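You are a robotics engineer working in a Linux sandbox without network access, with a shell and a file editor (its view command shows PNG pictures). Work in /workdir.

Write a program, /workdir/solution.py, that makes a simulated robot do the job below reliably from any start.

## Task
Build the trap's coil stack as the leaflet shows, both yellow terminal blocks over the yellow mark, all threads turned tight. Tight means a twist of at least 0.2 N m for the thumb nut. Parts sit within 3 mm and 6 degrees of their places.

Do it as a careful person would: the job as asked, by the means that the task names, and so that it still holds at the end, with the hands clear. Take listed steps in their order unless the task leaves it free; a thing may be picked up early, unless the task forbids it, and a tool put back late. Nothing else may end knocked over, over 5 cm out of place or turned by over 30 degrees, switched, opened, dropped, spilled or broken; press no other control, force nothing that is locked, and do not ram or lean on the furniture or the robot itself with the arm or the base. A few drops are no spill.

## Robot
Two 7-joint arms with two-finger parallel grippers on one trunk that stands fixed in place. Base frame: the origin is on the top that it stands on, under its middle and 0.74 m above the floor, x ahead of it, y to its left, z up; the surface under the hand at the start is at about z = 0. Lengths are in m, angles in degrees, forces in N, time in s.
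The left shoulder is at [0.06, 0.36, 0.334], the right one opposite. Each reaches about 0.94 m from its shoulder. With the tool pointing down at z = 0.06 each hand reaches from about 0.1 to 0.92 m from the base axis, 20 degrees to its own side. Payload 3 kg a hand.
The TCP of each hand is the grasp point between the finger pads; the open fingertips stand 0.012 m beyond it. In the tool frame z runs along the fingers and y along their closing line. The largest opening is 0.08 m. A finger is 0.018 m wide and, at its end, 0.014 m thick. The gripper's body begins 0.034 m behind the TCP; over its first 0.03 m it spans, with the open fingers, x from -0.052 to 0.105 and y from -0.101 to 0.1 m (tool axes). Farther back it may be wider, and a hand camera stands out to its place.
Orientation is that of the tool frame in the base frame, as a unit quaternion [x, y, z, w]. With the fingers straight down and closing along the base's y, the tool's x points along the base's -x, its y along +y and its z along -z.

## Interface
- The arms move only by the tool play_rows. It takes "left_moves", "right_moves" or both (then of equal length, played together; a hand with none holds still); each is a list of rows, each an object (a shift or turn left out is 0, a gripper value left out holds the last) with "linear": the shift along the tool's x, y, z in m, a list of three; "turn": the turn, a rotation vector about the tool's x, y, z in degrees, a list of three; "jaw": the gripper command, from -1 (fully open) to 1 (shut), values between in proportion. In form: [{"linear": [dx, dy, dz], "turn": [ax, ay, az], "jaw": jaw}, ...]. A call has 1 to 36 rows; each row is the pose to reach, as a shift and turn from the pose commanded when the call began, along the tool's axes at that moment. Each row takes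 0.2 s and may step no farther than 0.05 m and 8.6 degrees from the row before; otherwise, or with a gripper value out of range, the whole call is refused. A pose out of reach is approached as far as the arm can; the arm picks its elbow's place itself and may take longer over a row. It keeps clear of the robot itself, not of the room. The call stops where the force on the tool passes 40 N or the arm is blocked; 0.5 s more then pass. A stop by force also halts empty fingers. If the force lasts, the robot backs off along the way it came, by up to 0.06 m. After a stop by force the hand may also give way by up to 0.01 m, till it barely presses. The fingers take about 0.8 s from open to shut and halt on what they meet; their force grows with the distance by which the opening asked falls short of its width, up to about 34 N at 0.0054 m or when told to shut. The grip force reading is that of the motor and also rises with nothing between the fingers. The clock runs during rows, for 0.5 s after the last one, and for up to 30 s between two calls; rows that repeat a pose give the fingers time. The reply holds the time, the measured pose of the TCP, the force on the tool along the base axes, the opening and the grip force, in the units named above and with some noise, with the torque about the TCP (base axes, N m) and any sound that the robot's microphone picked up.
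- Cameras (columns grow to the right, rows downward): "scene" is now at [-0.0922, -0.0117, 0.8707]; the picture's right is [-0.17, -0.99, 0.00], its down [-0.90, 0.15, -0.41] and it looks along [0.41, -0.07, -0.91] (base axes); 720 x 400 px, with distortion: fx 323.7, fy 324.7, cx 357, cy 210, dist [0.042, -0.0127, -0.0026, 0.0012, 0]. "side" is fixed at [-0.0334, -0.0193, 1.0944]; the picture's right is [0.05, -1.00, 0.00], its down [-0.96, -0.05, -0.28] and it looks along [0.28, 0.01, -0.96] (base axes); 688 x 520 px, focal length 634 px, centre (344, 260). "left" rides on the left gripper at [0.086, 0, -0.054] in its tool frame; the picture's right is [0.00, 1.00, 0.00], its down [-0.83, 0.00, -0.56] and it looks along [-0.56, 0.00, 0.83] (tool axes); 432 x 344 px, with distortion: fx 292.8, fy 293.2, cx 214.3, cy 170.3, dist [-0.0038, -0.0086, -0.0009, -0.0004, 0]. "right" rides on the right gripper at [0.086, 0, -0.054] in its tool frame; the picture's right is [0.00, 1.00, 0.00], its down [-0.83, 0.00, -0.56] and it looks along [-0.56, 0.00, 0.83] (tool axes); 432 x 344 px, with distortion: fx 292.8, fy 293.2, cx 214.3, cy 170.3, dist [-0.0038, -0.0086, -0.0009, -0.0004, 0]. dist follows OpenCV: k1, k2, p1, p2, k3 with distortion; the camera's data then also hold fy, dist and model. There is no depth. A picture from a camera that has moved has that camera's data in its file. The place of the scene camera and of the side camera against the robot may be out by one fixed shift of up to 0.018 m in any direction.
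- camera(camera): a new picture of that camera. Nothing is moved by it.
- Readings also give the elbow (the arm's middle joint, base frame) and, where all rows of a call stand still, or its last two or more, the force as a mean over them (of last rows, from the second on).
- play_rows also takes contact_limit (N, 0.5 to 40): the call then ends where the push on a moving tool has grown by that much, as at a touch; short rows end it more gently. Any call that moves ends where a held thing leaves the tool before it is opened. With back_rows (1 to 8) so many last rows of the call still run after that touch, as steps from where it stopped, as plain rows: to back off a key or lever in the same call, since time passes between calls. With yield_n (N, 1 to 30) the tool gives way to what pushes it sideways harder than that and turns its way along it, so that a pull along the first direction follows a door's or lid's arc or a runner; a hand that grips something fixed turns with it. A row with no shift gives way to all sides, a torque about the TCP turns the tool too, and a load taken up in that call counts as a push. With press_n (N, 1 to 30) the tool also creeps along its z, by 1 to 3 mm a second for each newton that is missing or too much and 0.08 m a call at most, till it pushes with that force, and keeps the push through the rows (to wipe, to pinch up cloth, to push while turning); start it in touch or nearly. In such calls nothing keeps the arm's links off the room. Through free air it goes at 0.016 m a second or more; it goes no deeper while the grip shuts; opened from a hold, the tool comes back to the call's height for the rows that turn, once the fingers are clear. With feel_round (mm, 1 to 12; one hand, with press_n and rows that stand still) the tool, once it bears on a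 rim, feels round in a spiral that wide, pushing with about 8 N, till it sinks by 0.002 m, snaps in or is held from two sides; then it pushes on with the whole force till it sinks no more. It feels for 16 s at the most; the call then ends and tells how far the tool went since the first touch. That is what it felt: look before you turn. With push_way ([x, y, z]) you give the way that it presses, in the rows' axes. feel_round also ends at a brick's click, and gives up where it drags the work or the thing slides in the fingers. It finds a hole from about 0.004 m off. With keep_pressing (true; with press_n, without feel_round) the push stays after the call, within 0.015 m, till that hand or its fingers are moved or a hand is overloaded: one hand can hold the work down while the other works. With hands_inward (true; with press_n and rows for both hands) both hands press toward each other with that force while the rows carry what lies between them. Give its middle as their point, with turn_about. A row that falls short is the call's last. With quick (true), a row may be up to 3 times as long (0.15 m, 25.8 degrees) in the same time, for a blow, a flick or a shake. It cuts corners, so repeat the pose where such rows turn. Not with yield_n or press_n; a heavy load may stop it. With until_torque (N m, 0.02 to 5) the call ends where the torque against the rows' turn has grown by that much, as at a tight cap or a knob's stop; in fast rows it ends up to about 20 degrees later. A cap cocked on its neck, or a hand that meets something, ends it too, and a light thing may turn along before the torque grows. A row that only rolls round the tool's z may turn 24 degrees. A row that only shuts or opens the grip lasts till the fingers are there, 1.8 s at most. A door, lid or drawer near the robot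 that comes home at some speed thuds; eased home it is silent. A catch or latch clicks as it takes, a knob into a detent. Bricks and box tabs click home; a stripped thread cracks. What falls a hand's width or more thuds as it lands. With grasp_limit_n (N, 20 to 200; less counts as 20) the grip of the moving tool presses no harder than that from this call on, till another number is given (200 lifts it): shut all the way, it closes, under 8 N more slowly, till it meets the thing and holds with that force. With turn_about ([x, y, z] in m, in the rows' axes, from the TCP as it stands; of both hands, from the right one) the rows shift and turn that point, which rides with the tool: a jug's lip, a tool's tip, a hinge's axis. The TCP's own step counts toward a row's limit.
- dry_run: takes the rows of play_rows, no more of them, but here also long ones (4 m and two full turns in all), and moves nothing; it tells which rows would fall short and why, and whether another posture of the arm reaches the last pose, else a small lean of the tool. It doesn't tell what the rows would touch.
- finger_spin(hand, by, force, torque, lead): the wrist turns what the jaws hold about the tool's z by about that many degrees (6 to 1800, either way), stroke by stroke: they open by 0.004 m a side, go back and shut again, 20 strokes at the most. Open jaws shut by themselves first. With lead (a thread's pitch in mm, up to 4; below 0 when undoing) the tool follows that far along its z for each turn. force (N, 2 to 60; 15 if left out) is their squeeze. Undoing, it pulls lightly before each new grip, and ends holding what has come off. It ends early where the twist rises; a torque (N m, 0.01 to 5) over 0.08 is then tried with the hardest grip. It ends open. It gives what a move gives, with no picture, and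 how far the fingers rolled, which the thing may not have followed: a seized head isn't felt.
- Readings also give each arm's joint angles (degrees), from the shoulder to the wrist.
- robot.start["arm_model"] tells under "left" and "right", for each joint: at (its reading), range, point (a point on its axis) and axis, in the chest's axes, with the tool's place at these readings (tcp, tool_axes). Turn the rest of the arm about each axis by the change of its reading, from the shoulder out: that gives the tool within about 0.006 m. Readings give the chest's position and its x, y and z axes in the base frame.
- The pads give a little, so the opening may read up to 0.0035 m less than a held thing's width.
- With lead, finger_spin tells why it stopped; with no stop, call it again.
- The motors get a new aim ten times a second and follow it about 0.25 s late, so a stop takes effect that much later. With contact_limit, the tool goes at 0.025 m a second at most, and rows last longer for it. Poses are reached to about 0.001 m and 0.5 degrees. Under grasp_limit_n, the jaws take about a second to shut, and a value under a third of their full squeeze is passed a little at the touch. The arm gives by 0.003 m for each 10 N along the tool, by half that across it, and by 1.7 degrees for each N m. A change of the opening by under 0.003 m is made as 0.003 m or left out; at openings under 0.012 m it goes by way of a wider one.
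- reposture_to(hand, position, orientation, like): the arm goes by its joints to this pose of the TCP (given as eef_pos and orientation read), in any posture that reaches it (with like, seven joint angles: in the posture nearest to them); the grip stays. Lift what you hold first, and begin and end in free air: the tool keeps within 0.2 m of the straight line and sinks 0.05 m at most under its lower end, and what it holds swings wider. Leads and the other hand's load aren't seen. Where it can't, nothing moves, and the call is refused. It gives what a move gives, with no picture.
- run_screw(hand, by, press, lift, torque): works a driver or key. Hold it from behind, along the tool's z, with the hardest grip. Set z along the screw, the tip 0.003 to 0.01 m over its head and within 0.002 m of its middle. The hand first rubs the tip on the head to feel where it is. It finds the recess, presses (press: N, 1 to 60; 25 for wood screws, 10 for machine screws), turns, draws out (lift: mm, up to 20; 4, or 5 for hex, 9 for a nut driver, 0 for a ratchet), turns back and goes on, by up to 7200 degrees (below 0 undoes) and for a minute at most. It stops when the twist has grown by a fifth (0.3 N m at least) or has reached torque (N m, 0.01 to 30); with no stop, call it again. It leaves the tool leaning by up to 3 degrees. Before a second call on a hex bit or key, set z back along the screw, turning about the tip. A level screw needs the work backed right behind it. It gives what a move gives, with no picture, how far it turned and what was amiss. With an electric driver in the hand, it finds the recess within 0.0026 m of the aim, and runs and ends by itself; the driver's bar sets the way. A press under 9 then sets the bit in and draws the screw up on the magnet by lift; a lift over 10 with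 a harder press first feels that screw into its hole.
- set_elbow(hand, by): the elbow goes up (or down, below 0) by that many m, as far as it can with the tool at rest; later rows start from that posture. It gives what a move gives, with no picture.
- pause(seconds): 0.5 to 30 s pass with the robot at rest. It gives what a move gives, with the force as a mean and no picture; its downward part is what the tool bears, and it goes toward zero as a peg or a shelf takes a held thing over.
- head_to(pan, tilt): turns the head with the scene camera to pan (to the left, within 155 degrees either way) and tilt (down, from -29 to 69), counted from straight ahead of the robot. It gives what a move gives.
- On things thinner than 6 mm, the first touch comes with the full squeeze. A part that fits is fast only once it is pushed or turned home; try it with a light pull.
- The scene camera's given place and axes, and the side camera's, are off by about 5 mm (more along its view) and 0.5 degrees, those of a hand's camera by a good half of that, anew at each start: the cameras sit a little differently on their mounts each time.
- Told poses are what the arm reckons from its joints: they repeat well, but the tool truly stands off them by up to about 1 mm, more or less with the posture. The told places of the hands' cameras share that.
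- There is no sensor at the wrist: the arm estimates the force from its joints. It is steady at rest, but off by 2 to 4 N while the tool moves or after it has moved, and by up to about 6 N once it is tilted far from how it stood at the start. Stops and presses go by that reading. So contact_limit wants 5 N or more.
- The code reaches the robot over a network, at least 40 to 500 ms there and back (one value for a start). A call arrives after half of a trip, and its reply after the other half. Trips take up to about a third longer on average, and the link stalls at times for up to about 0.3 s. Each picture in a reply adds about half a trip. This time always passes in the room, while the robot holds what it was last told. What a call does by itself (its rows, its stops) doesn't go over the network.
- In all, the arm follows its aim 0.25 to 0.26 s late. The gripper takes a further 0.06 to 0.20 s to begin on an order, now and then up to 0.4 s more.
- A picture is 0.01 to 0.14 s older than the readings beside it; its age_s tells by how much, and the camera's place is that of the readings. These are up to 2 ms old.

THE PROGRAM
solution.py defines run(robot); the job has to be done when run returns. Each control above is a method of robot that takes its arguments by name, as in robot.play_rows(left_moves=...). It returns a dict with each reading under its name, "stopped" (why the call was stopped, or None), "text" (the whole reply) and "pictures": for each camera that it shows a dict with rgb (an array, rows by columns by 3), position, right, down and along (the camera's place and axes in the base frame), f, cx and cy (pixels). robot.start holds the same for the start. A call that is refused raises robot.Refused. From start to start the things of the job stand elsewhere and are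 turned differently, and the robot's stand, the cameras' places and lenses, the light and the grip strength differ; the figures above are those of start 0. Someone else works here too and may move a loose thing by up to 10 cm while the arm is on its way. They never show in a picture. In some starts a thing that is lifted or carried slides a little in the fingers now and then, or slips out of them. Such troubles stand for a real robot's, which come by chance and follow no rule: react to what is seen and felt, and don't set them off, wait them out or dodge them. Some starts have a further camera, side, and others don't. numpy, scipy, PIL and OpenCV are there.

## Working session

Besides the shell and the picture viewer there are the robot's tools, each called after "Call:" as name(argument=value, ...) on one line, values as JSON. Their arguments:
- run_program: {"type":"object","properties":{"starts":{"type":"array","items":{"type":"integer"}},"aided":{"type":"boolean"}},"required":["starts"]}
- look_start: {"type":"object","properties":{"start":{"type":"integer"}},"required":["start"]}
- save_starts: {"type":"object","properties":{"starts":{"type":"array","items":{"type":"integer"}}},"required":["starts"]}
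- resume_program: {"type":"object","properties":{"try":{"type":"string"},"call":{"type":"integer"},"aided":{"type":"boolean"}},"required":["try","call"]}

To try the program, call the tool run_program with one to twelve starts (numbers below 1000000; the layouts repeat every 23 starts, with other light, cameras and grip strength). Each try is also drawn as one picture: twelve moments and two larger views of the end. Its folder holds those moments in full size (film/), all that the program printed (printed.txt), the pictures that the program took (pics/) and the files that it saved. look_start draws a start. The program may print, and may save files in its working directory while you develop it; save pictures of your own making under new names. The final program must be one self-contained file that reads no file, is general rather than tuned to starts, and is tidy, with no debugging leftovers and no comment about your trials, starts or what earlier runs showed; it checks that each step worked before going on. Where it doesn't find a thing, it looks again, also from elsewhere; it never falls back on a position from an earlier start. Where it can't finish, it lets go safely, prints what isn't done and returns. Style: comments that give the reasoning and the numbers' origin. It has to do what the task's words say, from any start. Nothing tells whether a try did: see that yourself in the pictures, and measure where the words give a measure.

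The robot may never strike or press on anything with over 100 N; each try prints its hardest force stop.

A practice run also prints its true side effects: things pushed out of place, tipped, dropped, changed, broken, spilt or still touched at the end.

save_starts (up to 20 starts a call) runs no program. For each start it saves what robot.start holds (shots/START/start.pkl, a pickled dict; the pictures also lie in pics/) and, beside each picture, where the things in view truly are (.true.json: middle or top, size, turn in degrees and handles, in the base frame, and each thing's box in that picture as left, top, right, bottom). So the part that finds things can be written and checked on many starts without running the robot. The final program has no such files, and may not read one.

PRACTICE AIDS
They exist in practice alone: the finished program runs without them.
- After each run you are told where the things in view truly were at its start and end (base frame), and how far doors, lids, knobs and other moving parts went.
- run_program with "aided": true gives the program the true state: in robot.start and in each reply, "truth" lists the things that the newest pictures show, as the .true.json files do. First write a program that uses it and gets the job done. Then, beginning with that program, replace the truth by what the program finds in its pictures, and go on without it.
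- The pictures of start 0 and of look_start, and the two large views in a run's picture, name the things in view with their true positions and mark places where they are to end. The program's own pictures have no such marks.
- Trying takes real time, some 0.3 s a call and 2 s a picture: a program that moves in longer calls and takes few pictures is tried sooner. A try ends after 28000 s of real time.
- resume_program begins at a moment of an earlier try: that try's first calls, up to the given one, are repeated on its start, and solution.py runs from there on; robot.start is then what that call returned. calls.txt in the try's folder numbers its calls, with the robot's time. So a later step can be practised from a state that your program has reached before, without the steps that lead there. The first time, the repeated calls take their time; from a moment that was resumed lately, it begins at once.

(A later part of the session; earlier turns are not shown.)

```bash
cd /workdir; cat src/00_head.py src/10_parts.py src/40_arm.py
```

```text
"""Builds the trap's coil stack on its four rods."""
import collections
import copy
import functools
import itertools
import math

import cv2
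import numpy as np
from scipy.spatial.transform import Rotation

MM = 0.001


class Trouble(Exception):
    """A step did not work; the text says what was seen or felt."""


class Refusal(Trouble):
    """The robot would not take a call, and nothing has moved."""


# ---------------------------------------------------------------- poses (4 x 4 matrices)

inv = np.linalg.inv


def frame(axes, origin=(0, 0, 0)):
    pose = np.eye(4)
    pose[:3, :3], pose[:3, 3] = axes, origin
    return pose


def spin(axis, radians):
    """Rotation matrices about x, y or z, for one angle or an array of them."""
    k = "xyz".index(axis)
    i, j = (k + 1) % 3, (k + 2) % 3
    out = np.zeros(np.shape(radians) + (3, 3))
    out[..., i, i] = out[..., j, j] = np.cos(radians)
    out[..., j, i] = np.sin(radians)
    out[..., i, j] = -out[..., j, i]
    out[..., k, k] = 1
    return out


def shift(x=0.0, y=0.0, z=0.0):
    return frame(np.eye(3), (x, y, z))


def turn(axis, degrees):
    return frame(spin(axis, math.radians(degrees)))


def level(x, y, z, yaw):
    return shift(x, y, z) @ turn("z", yaw)


def nudge(six):
    """The pose for a shift (m) and a rotation vector (radians)."""
    return frame(cv2.Rodrigues(np.array(six[3:], float))[0], six[:3])


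def offset(start, end):
    """The inverse of nudge: from start to end, in start's axes."""
    step = inv(start) @ end
    return np.r_[step[:3, 3], Rotation.from_matrix(step[:3, :3]).as_rotvec()]


def size_of(way):
    """An offset as one length, with its turn counted at 0.1 m from the axis."""
    return np.linalg.norm(way * [1, 1, 1, 0.1, 0.1, 0.1])


def raised(pose, height):
    return shift(z=height) @ pose


def at_height(pose, height):
    return raised(pose, height - pose[2, 3])


def apply(pose, points):
    return points @ pose[:3, :3].T + pose[:3, 3]


def heading(pose):
    return math.degrees(math.atan2(pose[1, 0] - pose[0, 1], pose[0, 0] + pose[1, 1]))


def slant(pose):
    """Degrees between a pose's z axis and the upright."""
    return math.degrees(math.acos(min(1.0, max(-1.0, pose[2, 2]))))


def apart(a, b):
    """Level distance between two poses."""
    return math.hypot(*(a[:2, 3] - b[:2, 3]))


def wrap(degrees, period=360):
    return (degrees + period / 2) % period - period / 2


# Fingers down, closing along y, the hand's camera looking along x.
DOWN = turn("y", 180)


# ---------------------------------------------------------------- the parts
# Sizes are in mm and were measured from close pictures of the parts. Each part's frame lies in
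# the middle of its underside, with x along its length; terminal blocks and the mark are at -y.

class Solid:
    """An upright box (size: length and width) or cylinder (size: radius), with holes in it."""

    def __init__(self, x, y, size, low, high, holes=()):
        self.edged = True
        self.round = np.isscalar(size)
        self.middle = np.array([x, y, (low + high) / 2]) * MM
        self.half = np.array([*([size, size] if self.round else np.divide(size, 2)), (high - low) / 2]) * MM
        self.holes = holes

    def edges(self, eye, spacing):
        """Points along the edges that an eye may see, and the edges' directions there."""
        def line(a, b):
            length = np.linalg.norm(b - a)
            share = np.linspace(0, 1, 3 + int(length / spacing))[1:-1, None]
            return self.middle + a + share * (b - a), np.tile((b - a) / length, (len(share), 1))

        up = np.array([0, 0, self.half[2]])
        if self.round:
            radius = self.half[0]
            angle = np.linspace(0, 2 * np.pi, 10 + int(6 * radius / spacing), endpoint=False)
            ring = spin("z", angle)
            pieces = [(self.middle + ring[:, :, 0] * radius + end, ring[:, :, 1]) for end in (up, -up)]
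            dx, dy = (eye - self.middle)[:2]
            grazing = math.acos(radius / max(math.hypot(dx, dy), radius))
            posts = spin("z", math.atan2(dy, dx) + np.array([grazing, -grazing]))[:, :, 0] * radius
        else:
            posts = np.array([(1, 1, 0), (-1, 1, 0), (-1, -1, 0), (1, -1, 0)]) * self.half
            pieces = [line(posts[k - 1] + end, posts[k] + end) for k in range(4) for end in (up, -up)]
        return pieces + [line(post - up, post + up) for post in posts]

    def crossing(self, points, ways):
        """How far along each ray it enters and leaves this solid."""
        points = points - self.middle
        ways = np.where(np.abs(ways) < 1e-9, 1e-9, ways)
        enter = (-np.sign(ways) * self.half - points) / ways
        leave = (np.sign(ways) * self.half - points) / ways
        if self.round:
            a, b = (ways[:, :2] ** 2).sum(1), (points * ways)[:, :2].sum(1)
            root = np.sqrt(np.maximum(b * b - a * ((points[:, :2] ** 2).sum(1) - self.half[0] ** 2), 0))
            enter[:, :2], leave[:, :2] = ((-b - root) / a)[:, None], ((-b + root) / a)[:, None]
        return enter.max(1), leave.min(1)

    def hides(self, points, eye):
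        ways = eye - points
        ways /= np.linalg.norm(ways, axis=1)[:, None]
        enter, leave = self.crossing(points, ways)
        enter = np.maximum(enter, 0)
        hidden = leave - enter > 0.3 * MM
        for hole in self.holes:
            first, last = hole.crossing(points, ways)
            hidden &= (first > enter + 0.1 * MM) | (last < leave - 0.1 * MM)
        return hidden

    def screen(self, place):
        """A copy at a place that only hides things, 1 mm larger since parts have that much play."""
        other = copy.copy(self)
        other.middle, other.half, other.holes, other.edged = apply(place, self.middle), self.half + MM, (), False
        return other

    def corners(self):
        return self.middle + np.array(list(itertools.product((-1, 1), repeat=3))) * self.half


def outline(solids, eye, spacing):
    """The points on the edges of these solids that the eye does see, and their directions."""
    pieces = [piece for solid in solids if solid.edged
              for each in (solid, *solid.holes) for piece in each.edges(eye, spacing)]
    points, ways = (np.vstack(part) for part in zip(*pieces))
    seen = ~np.any([solid.hides(points, eye) for solid in solids], axis=0)
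    return points[seen], ways[seen]


RODS = [(47, 36), (-47, 36), (-47, -36), (47, -36)]
BASE_TOP, ROD_TOP = 14, 108


def tube(x, y, outer, inner, low, high):
    return Solid(x, y, outer, low, high, [Solid(x, y, inner, low, high)])


def plate(hole, middle_hole):
    holes = [Solid(x, y, hole, 0, 5) for x, y in RODS] + [Solid(0, 0, middle_hole, 0, 5)]
    return Solid(0, 0, (118, 96), 0, 5, holes)


class Grip:
    """A way to take a part: the hand's turns against it, the width that the jaws read on it, the
    place on it to which the fingertips go, the most that the hand may lean, and the open jaws' play."""

    def __init__(self, turns, width, tips, lean=90, play=15):
        self.turns, self.width, self.tips, self.lean = turns, width * MM, np.array(tips) * MM, lean
        self.opening = min((width + play) * MM, 0.08)


class Kind:
    """One kind of part.

    solids: its shape; the first of them gives the outline by which it is searched for.
    tint: its colour against the mat round it, as (log R/G, log B/G, log G), and the spread of that.
    period: the turn (degrees) after which it looks the same; 0 for a round part.
    grips: how it is taken to be put on; then the spare ways, to move it from where that cannot be done.
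    yellow: where its terminal block or mark is."""

    def __init__(self, name, solids, tint, spread, period, *grips, count=1, yellow=None):
        self.name, self.solids, self.period, self.count, self.yellow = name, solids, period, count, yellow
        self.tint, self.spread = np.array(tint), np.array(spread)
        self.grips, self.grip = grips, grips[0] if grips else None
        self.corners = np.vstack([solid.corners() for solid in solids])
        self.half = np.abs(self.corners).max(0) * [1, 1, 0.5]
        self.radius = math.hypot(*self.half[:2]) if period else self.half[0]
        self.small = self.radius < 0.05
        first = solids[0]
        # The ways in which it may rest: the pose, the outline's half sizes and the outline's height.
        self.rests = [(np.eye(4), first.half[:1 if first.round else 2], first.middle[2] + first.half[2])]


ANY_TURN = range(0, 360, 15)
# The base plate's rim is bevelled, so its outline lies 2 mm under its top; the rods' tips taper.
BASE = Kind("base", [Solid(0, 0, (180, 150), 0, BASE_TOP - 2), Solid(0, -59, (34, 12), BASE_TOP, BASE_TOP + 0.1),
                     *(Solid(x, y, 2.9, BASE_TOP, ROD_TOP - 3.5) for x, y in RODS)],
            (0.15, 0.35, 0.3), (0.15, 0.45, 0.9), 360, yellow=(0, -59, BASE_TOP))
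COIL = [plate(4.1, 21), tube(0, 0, 37.5, 21, 5, 20), tube(0, 0, 36.2, 21, 20, 22), tube(0, 0, 25.5, 21, 22, 22.1),
        Solid(0, -43.3, (26, 8.4), 5, 16.5), *(tube(x, y, 6.9, 4.1, 5, 22) for x, y in RODS)]
# A plate that has fallen and leans steeply is pinched 11 mm in from its edge, where both its faces are bare.
PINCH = Grip((0, 180), 4.5, (0, -11, 2.5), 30, play=25)
EDGES = [turn("z", side) @ shift(along * MM, out * MM)
         for sides, out, places in (((0, 180), 48, (-26.5, 26.5)), ((90, 270), 59, (-15, 0, 15)))
         for side in sides for along in places]
# A coil is taken across its winding, between the bosses and clear of the terminal block; or by the winding's wall.
COIL_GRIPS = Grip((90, 270, 78, 102, 258, 282), 74, (0, 0, 6.5)), Grip((0, 180), 17, (0, 28.5, 8), 15), PINCH
RED = Kind("red coil", COIL, (1.2, 0.05, -0.8), (0.45, 0.5, 0.7), 360, *COIL_GRIPS, yellow=(0, -44, 16))
BLUE = Kind("blue coil", COIL, (-0.18, 0.72, -0.45), (0.22, 0.3, 0.6), 360, *COIL_GRIPS, yellow=(0, -44, 16))
CRADLE = Kind("cell cradle", [plate(3.5, 7.8), Solid(0, 0, (79.4, 31.5), 5, 16, [Solid(0, 0, (72, 24.5), 5, 16)])],
              (0.37, -0.1, 0.1), (0.12, 0.17, 0.5), 180,
              Grip((0, 180), 31, (0, 0, 6.5)), Grip((90, 270), 3.5, (37.9, 0, 9), 15), PINCH)
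CLAMP = Kind("clamp plate", [plate(3.7, 16), tube(0, 0, 20.3, 16, 5, 19.5)],
             (0.22, 0.15, -0.75), (0.16, 0.32, 0.45), 180, Grip(ANY_TURN, 40, (0, 0, 6.5)), PINCH)
# The cell is 70 mm long with its chamfered caps. It is held above the 11 mm that go into the pocket.
CELL = Kind("glass cell", [Solid(0, 0, (58, 22), 0, 22), *(Solid(x, 0, (5.2, 20.4), 0, 22) for x in (-31.6, 31.6))],
            (0.13, 0.3, 0.3), (0.1, 0.25, 0.55), 180,
            Grip((0, 180), 21.5, (0, 0, 12.5)), Grip((90, 270), 69, (0, 0, 8)))
# A sleeve is held by its top, since the rod comes through it toward the palm.
SLEEVE = Kind("spacer sleeve", [tube(0, 0, 8, 3.9, 0, 27.6)], (0.2, 0.15, 0.25), (0.1, 0.15, 0.55), 0,
              Grip(ANY_TURN, 15, (0, 0, 18.5)), Grip((0, 180), 15, (0, 0, 3)), Grip((90, 270), 27, (0, 0, 5.5)),
              count=4)
SLEEVE.rests.append((shift(-0.014, 0, 0.008) @ turn("y", 90), np.array([0.014, 0.008]), 0.008))
NUT = Kind("thumb nut", [tube(0, 0, 12.5, 3.1, 5, 15), tube(0, 0, 7.7, 3.4, 0, 5)],
           (0.42, -0.5, 0.1), (0.18, 0.3, 0.7), 0,
           Grip(ANY_TURN, 25, (0, 0, 4)), Grip((0, 180), 25, (0, 0, 3)), Grip((90, 270), 14, (0, 0, 6)), count=4)
# A nut that has fallen may lean on the edges of its boss and head, stand like a wheel, or be on its head.
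ON_BOSS = shift(-7.2 * MM, 0, 5.6 * MM) @ turn("y", 46.2)
ON_RIM = shift(-0.01, 0, 0.0125) @ turn("y", 90)
HEADSTAND = shift(z=0.015) @ turn("y", 180)
NUT.rests.append((ON_RIM, np.array([0.005, 0.0125]), 0.0125))
KINDS = [RED, BLUE, CRADLE, CLAMP, CELL, NUT, SLEEVE]  # the large ones first

# The leaflet's steps 2 to 8: each part and its place on the base.
STEPS = ([(RED, shift(z=0.014)), (CRADLE, shift(z=0.036)), (CELL, shift(z=0.041))]
         + [(SLEEVE, shift(x * MM, y * MM, 0.041)) for x, y in RODS]
         + [(BLUE, shift(z=0.069)), (CLAMP, shift(z=0.091))]
         + [(NUT, shift(x * MM, y * MM, 0.096)) for x, y in RODS[::2] + RODS[1::2]])  # crosswise

FLOORS = (0.014, 0.041, 0.074, 0.096)  # the top faces of the base and of the upper three plates

# The leaflet itself: a board that leans back by 30 degrees from its lower edge.
LEAFLET = [Solid(0, 151.5, (420, 303), -1, 0)]
LEAFLET_LEAN = turn("x", 60)

# The base is fixed to the bench, and so tells where the room is: the wall, the duct along it, and
# the ruler and the tape measure at its foot, all with a margin.
WALL = [Solid(0, 915, (4000, 1000), 0, 2000), Solid(0, 885, (4000, 1000), 270, 2000)]
TOOLS = [Solid(-450, 345, (340, 70), 0, 5), Solid(535, 350, 55, 0, 75)]


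class Thing:
    """A part and where it is. Of a sighting, share tells how many edges fit and merit how sure it is."""

    def __init__(self, kind, pose, share=0.0, merit=0.0):
        self.kind, self.pose, self.share, self.merit = kind, pose, share, merit

    def middle(self):
        return self.pose @ shift(z=self.kind.half[2])

    def holds(self, other):
        """Whether the other's middle lies within this part's outline."""
        return (np.abs(offset(self.middle(), other.middle())[:2]) < self.kind.half[:2] + 2 * MM).all()

    def upright(self):
        return slant(self.pose) < 45

    def lying(self):
        return 45 <= slant(self.pose) < 135

    def lowest(self):
        """The height of its lowest point."""
        up = np.abs(self.pose[2, :3])
        return min(apply(self.pose, solid.middle)[2] - solid.half[2] * up[2]
                   - (solid.half[0] * math.hypot(*up[:2]) if solid.round else solid.half[:2] @ up[:2])
                   for solid in self.kind.solids)

    def footing(self):
        """The level pose under its middle, with x along its length."""
        along = self.pose[:, 2 if self.lying() else 0]
        return level(*self.middle()[:2, 3], self.lowest(), math.degrees(math.atan2(along[1], along[0])))



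# ---------------------------------------------------------------- moving one arm

FOLDED = np.array([0, -47, 0, 114, 0, 113, 0.0])  # the hand high over its own shoulder, out of the head's view


class Arm:
    """One arm with its gripper and camera. readings is shared by both and kept up to date."""

    def __init__(self, robot, readings, name):
        self.robot, self.readings, self.name = robot, readings, name
        self.linkage = Linkage(1 if name == "left" else -1)
        self.aim = self.pose()  # the commanded pose, from which rows count
        self.opening, self.shut = 0.08, False
        self.held = self.grip = None  # a Thing, with its pose in the tool's frame, and how it was taken
        self.lost_at = None  # the tool's pose when a part slipped out
        self.mount = np.eye(4)
        self.parked = np.r_[self.joints()[0], FOLDED[1:]]  # not swung round until the wall's place is known
        self.barred = []  # tool poses that the robot refused or fell short of
        self.base = None  # the base's pose as this arm's joints and camera have it
        self.camera = inv(self.aim) @ View(robot.start["pictures"][name]).pose

    def call(self, control, **arguments):
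        try:
            reply = getattr(self.robot, control)(**arguments)
        except self.robot.Refused as refusal:
            raise Refusal(f"{control} was refused ({refusal})") from refusal
        self.readings.update(reply)
        return reply

    def read(self, what):
        return self.readings[f"{self.name}_{what}"]

    def pose(self):
        return frame(Rotation.from_quat(self.read("orientation")).as_matrix(), self.read("eef_pos"))

    def joints(self):
        return np.array(self.read("joint angles"))

    def arrive(self, goal, stopped, slack):
        """Notes where a move ended. A row that falls short is not told, so the pose is checked too."""
        error = offset(goal, self.pose())
        astray = np.linalg.norm(error[:3]) > slack or np.linalg.norm(error[3:]) > math.radians(3)
        self.aim = self.pose() if stopped or astray else goal
        if self.held and ("left the tool" in (stopped or "") or self.read("finger_gap") < self.grip.width - 5 * MM):
            name, self.held, self.lost_at = self.held.kind.name, None, self.pose()
            raise Trouble(f"the {name} slipped out of the fingers")
        if astray and not stopped:
            raise Trouble(f"the {self.name} arm fell short of its aim")

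    def moves(self, ways):
        """The argument of play_rows or dry_run for these offsets from the commanded pose."""
        return {f"{self.name}_moves": [{"linear": way[:3].tolist(), "turn": np.degrees(way[3:]).tolist()}
                                       for way in ways]}

    def would_reach(self, poses):
        """Whether the robot agrees to go straight from pose to pose."""
        reply = self.call("dry_run", **self.moves(offset(self.aim, pose) for pose in poses))
        return "fall short" not in reply["text"]

    def slide(self, goal, step=0.025, ease=1.0, **options):
        """A straight move; with ease over 1 it slows toward its end. Gives why it was stopped, if it was."""
        way = offset(self.aim, goal)
        count = math.ceil(ease * max(np.linalg.norm(way[:3]) / step, np.linalg.norm(way[3:]) / 0.1))
        shares = 1 - np.linspace(1, 0, min(max(count, 1), 36) + 1)[1:] ** ease
        stopped = self.call("play_rows", **self.moves(np.outer(shares, way)), **options)["stopped"]
        self.arrive(goal, stopped, 4 * MM)
        return stopped

    def feel(self, goal, newtons=7):
        """A slow straight move that ends at a touch. Under 6 N the force's own error would stop it."""
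        return self.slide(goal, 0.005, 1.5, contact_limit=newtons)

    def feel_for_hole(self):
        """Spirals on what the part bears on until it sinks. Gives whether it sank."""
        start = self.pose()
        self.call("play_rows", **self.moves(np.zeros((3, 6))), press_n=8, feel_round=4,
                  push_way=(-start[2, :3]).tolist())
        self.arrive(self.pose(), None, 4 * MM)
        return start[2, 3] - self.aim[2, 3] > 2 * MM

    def set_jaws(self, opening, **options):
        self.call("play_rows", **{f"{self.name}_moves": [{"jaw": 1 - opening / 0.04}]}, **options)
        self.opening, self.shut = max(opening, self.read("finger_gap")), opening == 0

    def swing(self, joints):
        """A move that is straight in the joints, cut up to keep reposture_to's bounds.

        Gives False if the robot refused it, or took another posture than the one asked for."""
        def by_halves():
            return self.swing((start + joints) / 2) and self.swing(joints)

        start, goal = self.joints(), self.linkage.tool(joints)
        track = self.linkage.links(np.linspace(start, joints, 21))[1][6]
        if (np.linalg.norm(track - np.linspace(track[0], track[-1], 21), axis=1).max() > 0.15
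                or track[:, 2].min() < track[[0, -1], 2].min() - 0.035):
            return by_halves()
        try:
            stopped = self.call("reposture_to", hand=self.name, position=goal[:3, 3].tolist(), like=joints.tolist(),
                                orientation=Rotation.from_matrix(goal[:3, :3]).as_quat().tolist())["stopped"]
        except Refusal:
            return np.abs(joints - start).max() > 20 and by_halves()
        self.arrive(goal, stopped, 4 * MM)
        if stopped:
            raise Trouble(f"the {self.name} arm was stopped on its way: {stopped}")
        return np.abs(self.joints() - joints).max() < 15

    def view(self):
        """A picture from the hand's camera, without the fingers."""
        view = View(self.call("camera", camera=self.name)["pictures"][self.name], self.mount)
        inner = self.read("finger_gap") / 2
        for side in (-1, 1):
            view.cover(apply(self.pose(), np.array(
                [(x, side * (inner + y), z) for x in (-0.0105, 0.0105)
                 for y, z in ((0, 0.012), (0.014, 0.012), (0, -0.034), (0.028, -0.034))])))
        return view

    def blocks(self, joints):
        """This arm in a posture, as an obstacle for the other: a few of its balls, grown to close the gaps."""
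        balls = BALLS[[0, 1, 2, 3, 6, 8, 9, 12, 15, 18, 21, 26, 29, 34]]
        middles = self.linkage.balls(joints[None], balls)[0]
        radii = balls[:, 4] + 0.04 * (balls[:, 0] > 0)
        return [block(shift(*middle), (0, 0, radius), radius) for middle, radius in zip(middles, radii)]
```

```bash
cd /workdir; cat src/60_job.py
```

```text
# ---------------------------------------------------------------- building

LIFT = 0.07  # the hand looks at a part from this far off its grip, and lifts it that far
HOVER = ROD_TOP * MM + 0.02  # the height of a part's underside for the last look at the rods
# The hand stands upright if it can; leaning, it gets at parts beside the robot's own columns.
# At either end of this range it would meet the table: with its camera, or with its back.
TILTS = (0, 15, -15, -27, 30, 45, 55)
# How near to its seat a part has to come before it is let go; for a plate 10 mm. Sight gives its
# height in the fingers to 3 mm, and what is well on the rods slides down by itself.
FAR_ENOUGH = {CELL: 0.0045, NUT: 0.0095, SLEEVE: 0.036}
# How far short of its seat a part is brought. For a plate 2 mm, lest the fingertips spring down onto
# it as they open; for a sleeve the least that keeps the rod's tip off the palm.
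DROPS = {CELL: [0], NUT: [0], SLEEVE: [0.006, 0.01, 0.016, 0.024, 0.034]}

Pick = collections.namedtuple("Pick", "cost arm thing grip tilt grasp held joints")
Entry = collections.namedtuple("Entry", "cost joints place drop")


def over(grasp, share=1.0):
    """Where the hand comes from and lifts to: midway between straight up and back along the fingers."""
    way = np.array([0, 0, 1]) - grasp[:3, 2]
    return shift(*way / np.linalg.norm(way) * LIFT * share) @ grasp


def grasps(thing, grip, tilt):
    """The ways to take a part with a hand that leans by tilt: a cost, the tool's pose, and the part in it."""
    kind, lean, low = thing.kind, math.radians(abs(tilt)), 2.5 * MM
    if abs(tilt) > grip.lean:
        ways = []
    elif grip is PINCH:  # the fingers come along the plate, at an edge that is up
        edges = [thing.pose @ edge @ shift(*grip.tips) @ turn("x", -90) for edge in EDGES]
        ways = [(0, thing, edge @ turn("z", hand_turn)) for edge in edges if edge[2, 2] > 0.3
                for hand_turn in grip.turns]
    elif grip is not kind.grip and kind.period:
        underside = thing.footing() if kind.small else thing.pose  # taken by its ends, a small part comes level
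        ways = [(0, Thing(kind, underside), underside @ turn("z", end) @ shift(*grip.tips) @ turn("z", hand_turn))
                for end in range(0, 360, kind.period) for hand_turn in grip.turns if thing.upright()]
    elif grip is not kind.grip:  # a round part as it lies; off its middle if it has rolled up against something
        turns = grip.turns if thing.lying() else ANY_TURN[::2] if grip.width == kind.grip.width else []
        ways = [(abs(aside) / 4, thing, thing.footing() @ turn("z", hand_turn) @ shift(aside * MM, 0, grip.tips[2]))
                for hand_turn in turns for aside in (0, 4, -4, 8, -8)]
    elif thing.upright():
        # Hard by a column, a small part can only be had with the fingertips, which stop short of it.
        depths = [(0, grip.tips[2])] + ([(4 * MM, low), (8 * MM, low)] if tilt == max(TILTS) and kind.small else [])
        ways = [(short / 0.005, thing, thing.pose @ turn("z", hand_turn) @ shift(short, 0, tips))
                for hand_turn in grip.turns for short, tips in depths]
    elif tilt < 45:  # a toppled part is righted by taking it with one lean and setting it down with the other
        ways = []
    elif thing.lying():  # by the end that is to come up, which for a sleeve is either
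        ends = [Thing(kind, thing.middle() @ turn("x", end) @ shift(z=-kind.half[2])) for end in (0, 180)]
        ways = [(0, end, end.footing() @ shift(0.006, 0, low)) for end in ends[:1 if kind is NUT else 2]]
    else:
        ways = [(0, thing, thing.footing() @ turn("z", hand_turn) @ shift(z=low)) for hand_turn in grip.turns]
    # The pads are 17 mm long and 18 mm wide, with their middle 3.5 mm beyond the TCP.
    tool = shift(z=0.0085 * math.cos(lean) + 0.009 * math.sin(lean)) @ DOWN @ turn("y", tilt) @ shift(z=-0.0035)
    return [(cost, tips @ tool, Thing(kind, inv(tips @ tool) @ part.pose)) for cost, part, tips in ways]


def spinnable(nut):
    """A nut has to sit on the hand's axis to be spun."""
    return slant(DOWN @ nut.pose) < 4 and math.hypot(*nut.pose[:2, 3]) < 2.5 * MM


def pocket_filled(view, place):
    """The empty pocket's walls have the cell's outline, but the cell is bluer than the cradle beside it.

    In log B/R the difference is about 0.45, whatever the light, and none with the pocket empty."""
    def blueness(ys, z):
        points = np.array(list(itertools.product(range(-24, 25, 6), ys, [z]))) * MM
        red, blue, _ = sample(view.colour, view.project(apply(place, points))).T
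        return np.median(blue - red)

    return blueness((-5, 0, 5), 22) - blueness((-32, 32), 0) > 0.2


class Job(Bench):
    """Takes the parts and puts them in their places."""

    def choose_pick(self, things, grip, place=None, tilts=TILTS):
        """The best way to take one of these parts; if a place is given, with the way on to there."""
        best = None
        for tilt in tilts:
            if best and best.cost < 2.5 + abs(tilt) / 15:  # good enough that more lean cannot pay
                break
            picks = []
            for arm, thing in itertools.product(self.arms, things):
                space = self.space(arm, grip.opening, without=thing)
                for cost, grasp, held in grasps(thing, grip, tilt):
                    found = space.reach(over(grasp), grasp, arm.joints())
                    if found:
                        cost += found[0] + abs(tilt) / 15 + 0.5 * (arm is not self.active) - thing.merit
                        picks.append(Pick(cost, arm, thing, grip, tilt, grasp, held, found[1]))
            entries = {}
            for pick in sorted(picks, key=lambda each: each.cost):
                if place is not None:
                    # A round part sits alike in all of an arm's grips, so one entry tells for all.
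                    key = id(pick) if pick.held.kind.period else (pick.arm, *pick.held.pose[:3, 3].round(3))
                    if key not in entries:
                        entries[key] = self.choose_entry(pick.arm, pick.held, place)
                    if entries[key] is None:
                        continue
                    pick = pick._replace(cost=pick.cost + entries[key].cost / 2)
                if best is None or pick.cost < best.cost:
                    best = pick
        return best

    def choose_entry(self, arm, held, place):
        """The best way to bring a held part down to its place, or None."""
        kind = held.kind
        if kind is NUT and not spinnable(held):
            return None
        space = self.space(arm, kind.grip.opening, held)
        for drop in DROPS.get(kind, [0.002]):
            entries = []
            for angle in range(0, 360, kind.period or 15):
                seat = arm.base @ place @ turn("z", angle) @ inv(held.pose)
                found = space.reach(raised(seat, HOVER - place[2, 3]), raised(seat, drop), arm.joints())
                if found:
                    entries.append(Entry(*found, place @ turn("z", angle), drop))
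            if entries:
                return min(entries, key=lambda entry: entry.cost)
        return None

    def approach(self, pick):
        """Goes over the part, looks again since it may have been moved, and comes down round it.

        Gives the part as it will sit in the tool."""
        arm, kind = pick.arm, pick.thing.kind
        if abs(arm.opening - pick.grip.opening) > 2 * MM:
            arm.set_jaws(pick.grip.opening)
        self.travel(arm, pick.joints)
        options = sorted(((size_of(offset(pick.grasp, grasp)), thing, grasp, held)
                          for thing in self.note(arm.view()) if thing.kind is kind
                          for _, grasp, held in grasps(thing, pick.grip, pick.tilt)), key=lambda each: each[0])
        options = [each[1:] for each in options if each[0] < 0.03]
        arm.barred.append(over(pick.grasp))  # not to be tried again if it fails from here
        if not options:
            self.loose = [each for each in self.loose if each is not pick.thing]
            raise Trouble(f"the {kind.name} is not where it was")
        for thing, grasp, held in options:
            way = [over(grasp, 0.5), grasp, self.lifted(grasp, held)]
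            if self.allows(arm, way, without=thing) and arm.would_reach(way):
                break
        else:
            raise Trouble(f"the {kind.name} needs another grip")
        arm.slide(way[0])
        if arm.feel(grasp) and arm.feel(grasp) and size_of(offset(grasp, arm.aim)) > 2.5 * MM:
            raise Trouble(f"the fingers met something over the {kind.name}")
        arm.barred.pop()
        self.loose = [each for each in self.loose if each is not thing]
        return held

    def take(self, pick):
        arm, kind = pick.arm, pick.thing.kind
        held = self.approach(pick)
        arm.set_jaws(0, grasp_limit_n=20 if kind is CELL else 200)  # glass gets the gentlest grip
        # The pads give, and round parts sink into their grooves.
        if abs(arm.read("finger_gap") - pick.grip.width) > 2.5 * MM or arm.read("finger_force") < 8:
            raise Trouble(f"the jaws shut to {arm.read('finger_gap') / MM:.0f} mm, which is not a {kind.name}")
        arm.held, arm.grip, self.dropped = held, pick.grip, None
        self.loose = [each for each in self.loose if not self.same(each, held)]
        if arm.slide(self.lifted(arm.aim, held)):
            raise Trouble(f"the {kind.name} caught on something")

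    def lifted(self, grasp, held):
        """Where a part is lifted to. A plate that lies on the base or the stack comes free only straight up."""
        part = Thing(held.kind, grasp @ held.pose)
        if part.kind.small or apart(part.middle(), self.base) > 0.12:
            return over(grasp)
        return raised(grasp, max(HOVER - part.lowest(), 0))

    def allows(self, arm, poses, opening=None, without=None):
        """Whether the arm can go straight from pose to pose."""
        path = arm.joints()[None]
        for pose in poses:
            path = np.vstack([path, arm.linkage.follow(path[-1], pose)])
        return self.space(arm, opening, without=without).allows(path)

    def check_grip(self, arm, view):
        """Measures how the part sits in the fingers. It can slide and turn only between the pads.

        It may have slid farther than a fit reaches, so the fit may start from several places. A round
        part is tried only along its axis: from this near, too many other poses look nearly right."""
        tool, held, kind = arm.pose(), arm.held, arm.held.kind
        grooved = not kind.period and slant(DOWN @ held.pose) < 5  # the pads' grooves centre it
        spread = spreads(0.15, 0.3, 2, 0.3, 0.3, 0) if grooved else spreads(2, 0.3, 1, 0.3, 1.5, 0.7)
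        pose, share = refine(view, kind.solids, tool @ held.pose, spread, 2.5 * MM, tool)
        if share < 0.7:
            slips = [np.eye(4)] + [slip for way in (-1, 1) if kind.period for slip in (
                *(shift(way * x * MM) for x in (4, 9)), *(turn("y", way * pitch) for pitch in (4, 9, 15, 22)),
                turn("z", way * 5))]
            starts = [tool @ slip @ held.pose @ shift(z=z * MM) for slip in slips for z in (3, 0, -4, -8)]
            rough, _ = best_fit(view, kind, starts, spread, [2.5 * MM], tool)
            other = refine(view, kind.solids, rough, spread, 2.5 * MM, tool)
            if other[1] > share + 0.1:
                pose, share = other
        if share < 0.45:
            raise Trouble(f"the {kind.name} cannot be made out in the fingers")
        if kind is NUT and relief(view, pose) > 0.4:  # from this near, the boss gives 0.55 or more
            pose = pose @ HEADSTAND
        held.pose = inv(tool) @ pose
        view.cover(apply(pose, kind.corners))

    def check_base(self, arm, view):
        """The base's pose as seen from here, since the arm's own error changes with its posture."""
        pose, share = refine(view, BASE.solids + self.screens(), arm.base, spreads(1.5, 1.5, 0.5, 0, 0, 0.3), 3.5 * MM)
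        return pose if share > 0.5 else arm.base

    def put(self, arm, entry):
        """Brings the held part over the rods, aims it by sight and lowers it by feel."""
        kind = arm.held.kind
        self.travel(arm, entry.joints)
        rise = HOVER - entry.place[2, 3]
        for _ in range(3):
            view = arm.view()
            self.check_grip(arm, view)
            seat = self.check_base(arm, view) @ entry.place @ inv(arm.held.pose)
            way = [raised(seat, rise - 0.015), raised(seat, entry.drop)]
            if not self.allows(arm, way, kind.grip.opening) or kind is NUT and not spinnable(arm.held):
                raise Trouble(f"the {kind.name} cannot go on as it is held")
            if self.lower(arm, seat, entry):
                return self.let_go(arm, kind, seat, rise)
            print(f"The {kind.name} did not go on; aiming anew.")
            arm.slide(at_height(arm.aim, seat[2, 3] + rise))
        raise Trouble(f"the {kind.name} does not go on")

    def let_go(self, arm, kind, seat, rise):
        """Leaves a part on the stack, a nut only once it is tight, and takes the hand up."""
        arm.held, self.dropped, self.last_seen = None, kind, seat[:3, 3]  # until it is seen in its place
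        if kind is NUT:
            self.tighten(arm, seat)
        arm.set_jaws(kind.grip.opening)
        arm.slide(at_height(arm.aim, seat[2, 3] + rise))

    def lower(self, arm, seat, entry):
        """Lowers the held part over the rods' tips, or into the pocket, and on to its seat.

        Gives whether it got far enough down to be let go."""
        kind = arm.held.kind
        end = 0.006 if kind is NUT else entry.drop  # a nut's thread takes 6 mm over its seat

        def height():
            return arm.pose()[2, 3] - seat[2, 3]

        def down_to(mark, newtons):  # a stop leaves the hand where the rods have drawn it
            return arm.feel(at_height(arm.aim, seat[2, 3] + mark), newtons)

        if kind is CELL:
            started = self.tuck(arm, seat)
        else:
            tips = ROD_TOP * MM - entry.place[2, 3]
            arm.slide(raised(seat, tips + 0.005))
            # The rods' tips taper over 3.5 mm; a part that stops on them twice is not over its holes.
            on_tips = max(tips - 0.004, FAR_ENOUGH[NUT])
            started = not all(down_to(tips - 0.007, 7) and height() > on_tips for _ in range(2)) or arm.feel_for_hole()
        for _ in range(5 if started else 0):  # rubbing can stop it on the way
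            before = height()
            stopped = down_to(end - 1 * MM, 7 if kind in (CELL, NUT) else 12)
            if not stopped or height() > before - 0.3 * MM or kind is SLEEVE and height() < FAR_ENOUGH[SLEEVE]:
                break
        # A nut that resists a pull has caught its thread, wherever it seems to be.
        return height() < FAR_ENOUGH.get(kind, 0.01) or kind is NUT and bool(arm.feel(raised(arm.aim, 6 * MM), 20))

    def tuck(self, arm, seat):
        """Starts the cell into its pocket, which is only 2 mm longer than it. Gives whether it went in.

        One end goes in first, well short of its wall, and is drawn up to that wall. The other
        end is then sure to clear its own wall."""
        cell, held = seat @ arm.held.pose, arm.held.pose
        far = -np.sign(held[0, 0])  # the end away from the camera, so that the camera rises
        corner = shift(far * 0.035)

        def tool(along, aside, height, lean):
            return cell @ shift(far * along, aside, height) @ corner @ turn("y", far * lean) @ inv(held @ corner)

        for aside in (0, 1.2 * MM, -1.2 * MM):  # the pocket's play to either side
            arm.slide(tool(-3 * MM, aside, 0.015, 6))
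            dipped = tool(-3 * MM, aside, 0.006, 6)
            if not arm.feel(dipped) or arm.aim[2, 3] < dipped[2, 3] + 2 * MM:
                arm.slide(tool(4 * MM, aside, 0.006, 6), 0.001, contact_limit=6)
                along = far * (inv(cell @ corner) @ arm.pose() @ held @ corner)[0, 3]
                arm.feel(tool(along - 0.5 * MM, aside, 0.005, 0))
                return True
        return False

    def tighten(self, arm, seat):
        """Spins a nut down its M6 thread (1 mm a turn) until it takes half again the 0.2 N m asked for."""
        for _ in range(6):  # a call makes 2.5 turns, and the thread has 6
            stopped = arm.call("finger_spin", hand=arm.name, by=1800, force=15, torque=0.3, lead=1.0)["stopped"] or ""
            arm.aim = arm.pose()
            if "torque" in stopped:
                return
            if "nothing" in stopped:
                break
            # The hand sinks a little faster than the nut, so it is set back before it meets the plate.
            arm.set_jaws(NUT.grip.opening)
            arm.slide(at_height(arm.aim, seat[2, 3] + 3 * MM))
        raise Trouble("a nut did not come tight")

    def sits(self, arm, view, part):
        """Whether the picture shows most of the part, and that in its place."""
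        place = self.check_base(arm, view) @ part.pose
        pose, share = refine(view, part.kind.solids, place, spreads(0.7, 0.7, 2, 0.5, 0.5, 0.5), 3 * MM)
        error = offset(place, pose)
        return (share > 0.6 and view.shows(apply(place, part.kind.corners)).mean() > 0.4
                and np.linalg.norm(error[:3]) < 3 * MM and np.linalg.norm(error[3:]) < math.radians(4)
                and (part.kind is not CELL or pocket_filled(view, place)))

    def verify(self, arm, part):
        """Checks by sight that a part is in its place, from up to three sides."""
        if self.sits(arm, arm.view(), part):
            return True
        for choice in (1, 2):
            look = self.look_at(apply(self.base, part.pose[:3, 3]), 0.19, choice)
            if look and self.sits(*look, part):
                return True
        return False

    def free_spot(self, arm, place, shunned):
        """Where to set the held part down, as upright as the hand can and fit to be taken afresh.

        Gives the arm's posture over the spot, the tool's pose on it, and the part as it will lie."""
        held, kind = arm.held, arm.held.kind
        if arm.grip is PINCH:  # as far over as the gripper's side allows; the plate then sinks onto its underside
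            hands = [DOWN @ turn("x", tilt) for tilt in (47, -47)]
        else:
            hands = [DOWN @ turn("y", tilt) for tilt in range(min(TILTS), max(TILTS) + 1)]
        hand = min(hands, key=lambda each: slant(each @ held.pose) + slant(each @ DOWN) / 10)
        part = Thing(kind, hand @ held.pose)
        tool = shift(*-part.footing()[:3, 3]) @ hand  # with the part on the origin
        space = self.space(arm, arm.grip.opening, held)
        spots = np.array(list(itertools.product(np.arange(0.24, 0.62, 0.04), np.arange(-0.52, 0.53, 0.04), [0.01])))
        room = distances(spots, space.blocks + space.own + space.other + shunned) - kind.radius
        # Best is a roomy spot close by, which the head has seen bare, and where the arm is not cramped.
        around = spin("z", np.arange(12) * np.pi / 6)[:, :, 0] * (kind.radius + 0.01)
        bare = sample(self.overview.open * (1 - self.overview.strange), self.overview.project(spots[:, None] + around))
        cramp = np.maximum(0.42 - np.hypot(*(spots - arm.linkage.shoulder)[:, :2].T), 0)
        cost = np.linalg.norm(spots - arm.aim[:3, 3], axis=1) - 6 * np.minimum(room, 0.07) - bare.mean(1) + 3 * cramp
        usable = (room > 0.02) & (apply(inv(self.leaflet), spots)[:, 1] < 0) & self.on_mat(spots)
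        for x, y, _ in spots[usable][cost[usable].argsort()]:
            seats = [level(x, y, 0, yaw) @ tool for yaw in range(0, 360, 30)]
            options = [(*found, seat) for seat in seats if (found := space.reach(over(seat), seat, arm.joints()))]
            for _, joints, seat in sorted(options, key=lambda each: each[0])[:1 if part.upright() else 6]:
                thing = Thing(kind, seat @ held.pose)
                if thing.upright():  # it settles flat
                    thing.pose = at_height(thing.footing(), 0)
                if place is None or (self.choose_pick([thing], kind.grip, place, [0]) if thing.upright()
                                     else self.choose_pick([thing], kind.grip)):
                    return joints, seat, thing
        raise Trouble(f"there is no room to set the {kind.name} down")

    def set_down(self, arm, place):
        """Puts the held part on the table.

        An early touch may be something that has not been seen, so another spot is tried. If the
        touch comes just as early there, the part has only slid in the fingers."""
        shunned, touches = [], []
        for _ in range(3):
            joints, seat, thing = self.free_spot(arm, place, shunned)
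            self.travel(arm, joints)
            arm.slide(raised(seat, 0.035))
            for _ in range(3):  # the force's own error can stop it short
                if not arm.feel(raised(seat, -2 * MM)) or arm.aim[2, 3] < seat[2, 3] + 3 * MM:
                    break
            early = arm.aim[2, 3] - seat[2, 3]
            if early < 5 * MM or any(abs(early - touch) < 3 * MM for touch in touches):
                arm.held = None
                arm.set_jaws(arm.grip.opening)
                self.loose.append(thing)
                arm.slide(over(seat))
                return
            arm.slide(over(seat))
            shunned.append(block(thing.pose, (0, 0, 0.03), thing.kind.radius))
            touches.append(early)
        raise Trouble(f"the {thing.kind.name} meets something wherever it is set down")

    def rise(self, arm):
        """Goes straight up off the rods, or out from among the parts the way it came."""
        if arm.shut and not arm.held:
            arm.set_jaws(np.clip(arm.read("finger_gap") + 0.015, 0.03, 0.08))
        if apart(arm.aim, self.base) < 0.17:
            goal = at_height(arm.aim, HOVER + 0.03)
            if arm.held and not arm.held.kind.small:
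                goal = self.lifted(goal, arm.held)
        else:
            goal = over(arm.aim, (0.085 - arm.aim[2, 3]) / LIFT)
        if goal[2, 3] > arm.aim[2, 3] + 8 * MM:
            arm.slide(goal)

    def attempt(self, kind, place):
        """One go at a step. Gives whether the part is then in its place."""
        things = [thing for thing in self.loose if thing.kind is kind]
        if self.left(kind) > 1:  # what has come to lie on the base or the stack is in the way of its fellows
            things = [thing for thing in things if thing.lowest() > 3 * MM] or things
        threaded = [thing for thing in things if kind is NUT and apart(thing.pose, self.base @ place) < 6 * MM]
        if threaded:  # a nut that is on its rod already has only to be tightened
            pick = self.choose_pick(threaded, kind.grip, tilts=[0])
        else:  # what cannot be taken so that it goes straight on is first moved to free table
            pick = self.choose_pick(things, kind.grip, place)
            for grip in kind.grips:
                pick = pick or self.choose_pick(things, grip)
        if pick is None:
            # What is in the way may be only an old or false sighting, so all that is forgotten.
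            self.loose = [each for each in self.loose if apart(each.pose, things[0].pose) > 0.1]
            self.last_seen = things[0].pose[:3, 3]
            for arm in self.arms:
                arm.barred.clear()
            raise Trouble(f"neither arm can reach the {kind.name}")
        arm, self.last_seen = pick.arm, pick.thing.pose[:3, 3]
        if threaded:
            self.let_go(arm, kind, arm.base @ place @ inv(self.approach(pick).pose), HOVER - place[2, 3])
        else:
            self.take(pick)
            entry = self.choose_entry(arm, arm.held, place) if pick.grip is kind.grip else None
            if entry is None:
                self.set_down(arm, place)
                return False
            self.put(arm, entry)
        if not self.verify(arm, Thing(kind, place)):
            raise Trouble(f"the {kind.name} does not show in its place")
        return True

    def recover(self, kind, place):
        """Frees the hand after some trouble. Gives whether the part has ended in its place after all."""
        arm = self.active
        if arm is None:
            return False
        if arm.lost_at is not None:
            self.dropped, self.last_seen, arm.lost_at = kind, arm.lost_at[:3, 3], None
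        self.rise(arm)
        if arm.held:
            self.set_down(arm, place)
        elif self.dropped and self.last_seen is not None:
            there = apart(shift(*self.last_seen), self.base @ place) < 0.05
            if there and kind is not NUT and self.verify(arm, Thing(kind, place)):
                return True
            self.look_for_parts(self.last_seen, 0.27)
        return False

    def get_ready(self):
        for _ in range(3):
            try:
                return self.survey()
            except Trouble as trouble:
                print(f"Looking again: {trouble}.")
        raise Trouble("the bench could not be surveyed")

    def do_step(self, kind, place):
        """Keeps at a step until the part is in its place, for 60 goes or half an hour at most."""
        self.last_seen, troubled, troubles = None, False, 0
        for arm in self.arms:
            arm.barred.clear()
        deadline = self.readings["time_s"] + 1800
        for _ in range(60):
            try:
                if self.readings["time_s"] > deadline or not troubled and not self.search_for(kind, self.last_seen):
                    break
                if self.recover(kind, place) if troubled else self.attempt(kind, place):
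                    self.built.append(Thing(kind, place))
                    self.dropped = None
                    return
                troubled = False
            except Trouble as trouble:
                print(f"Trying again: {trouble}.")
                troubled, troubles = True, troubles + 1
                if troubles >= 3:  # it may not be lying flat on the table as it seems to
                    self.dropped = kind
        found = any(thing.kind is kind for thing in self.loose)
        raise Trouble(f"the {kind.name} could not be {'put on' if found else 'found'}")

    def stand_down(self):
        """Leaves nothing in the hands, and takes them out of the way."""
        for _ in range(3):
            try:
                if self.active and self.leaflet is not None:
                    self.rise(self.active)
                    if self.active.held:
                        self.set_down(self.active, None)
                return self.park()
            except Trouble as trouble:
                print(f"While standing down: {trouble}.")


def run(robot):
    job = Job(robot)
    try:
        job.get_ready()
        for kind, place in STEPS:
            job.do_step(kind, place)
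    except Trouble as trouble:
        print(f"Giving up: {trouble}.")
    job.stand_down()
    missing = [kind.name for kind, _ in STEPS[len(job.built):]]
    print(f"Not put on: {', '.join(missing)}." if missing else "The stack is built and its four nuts are tight.")
```

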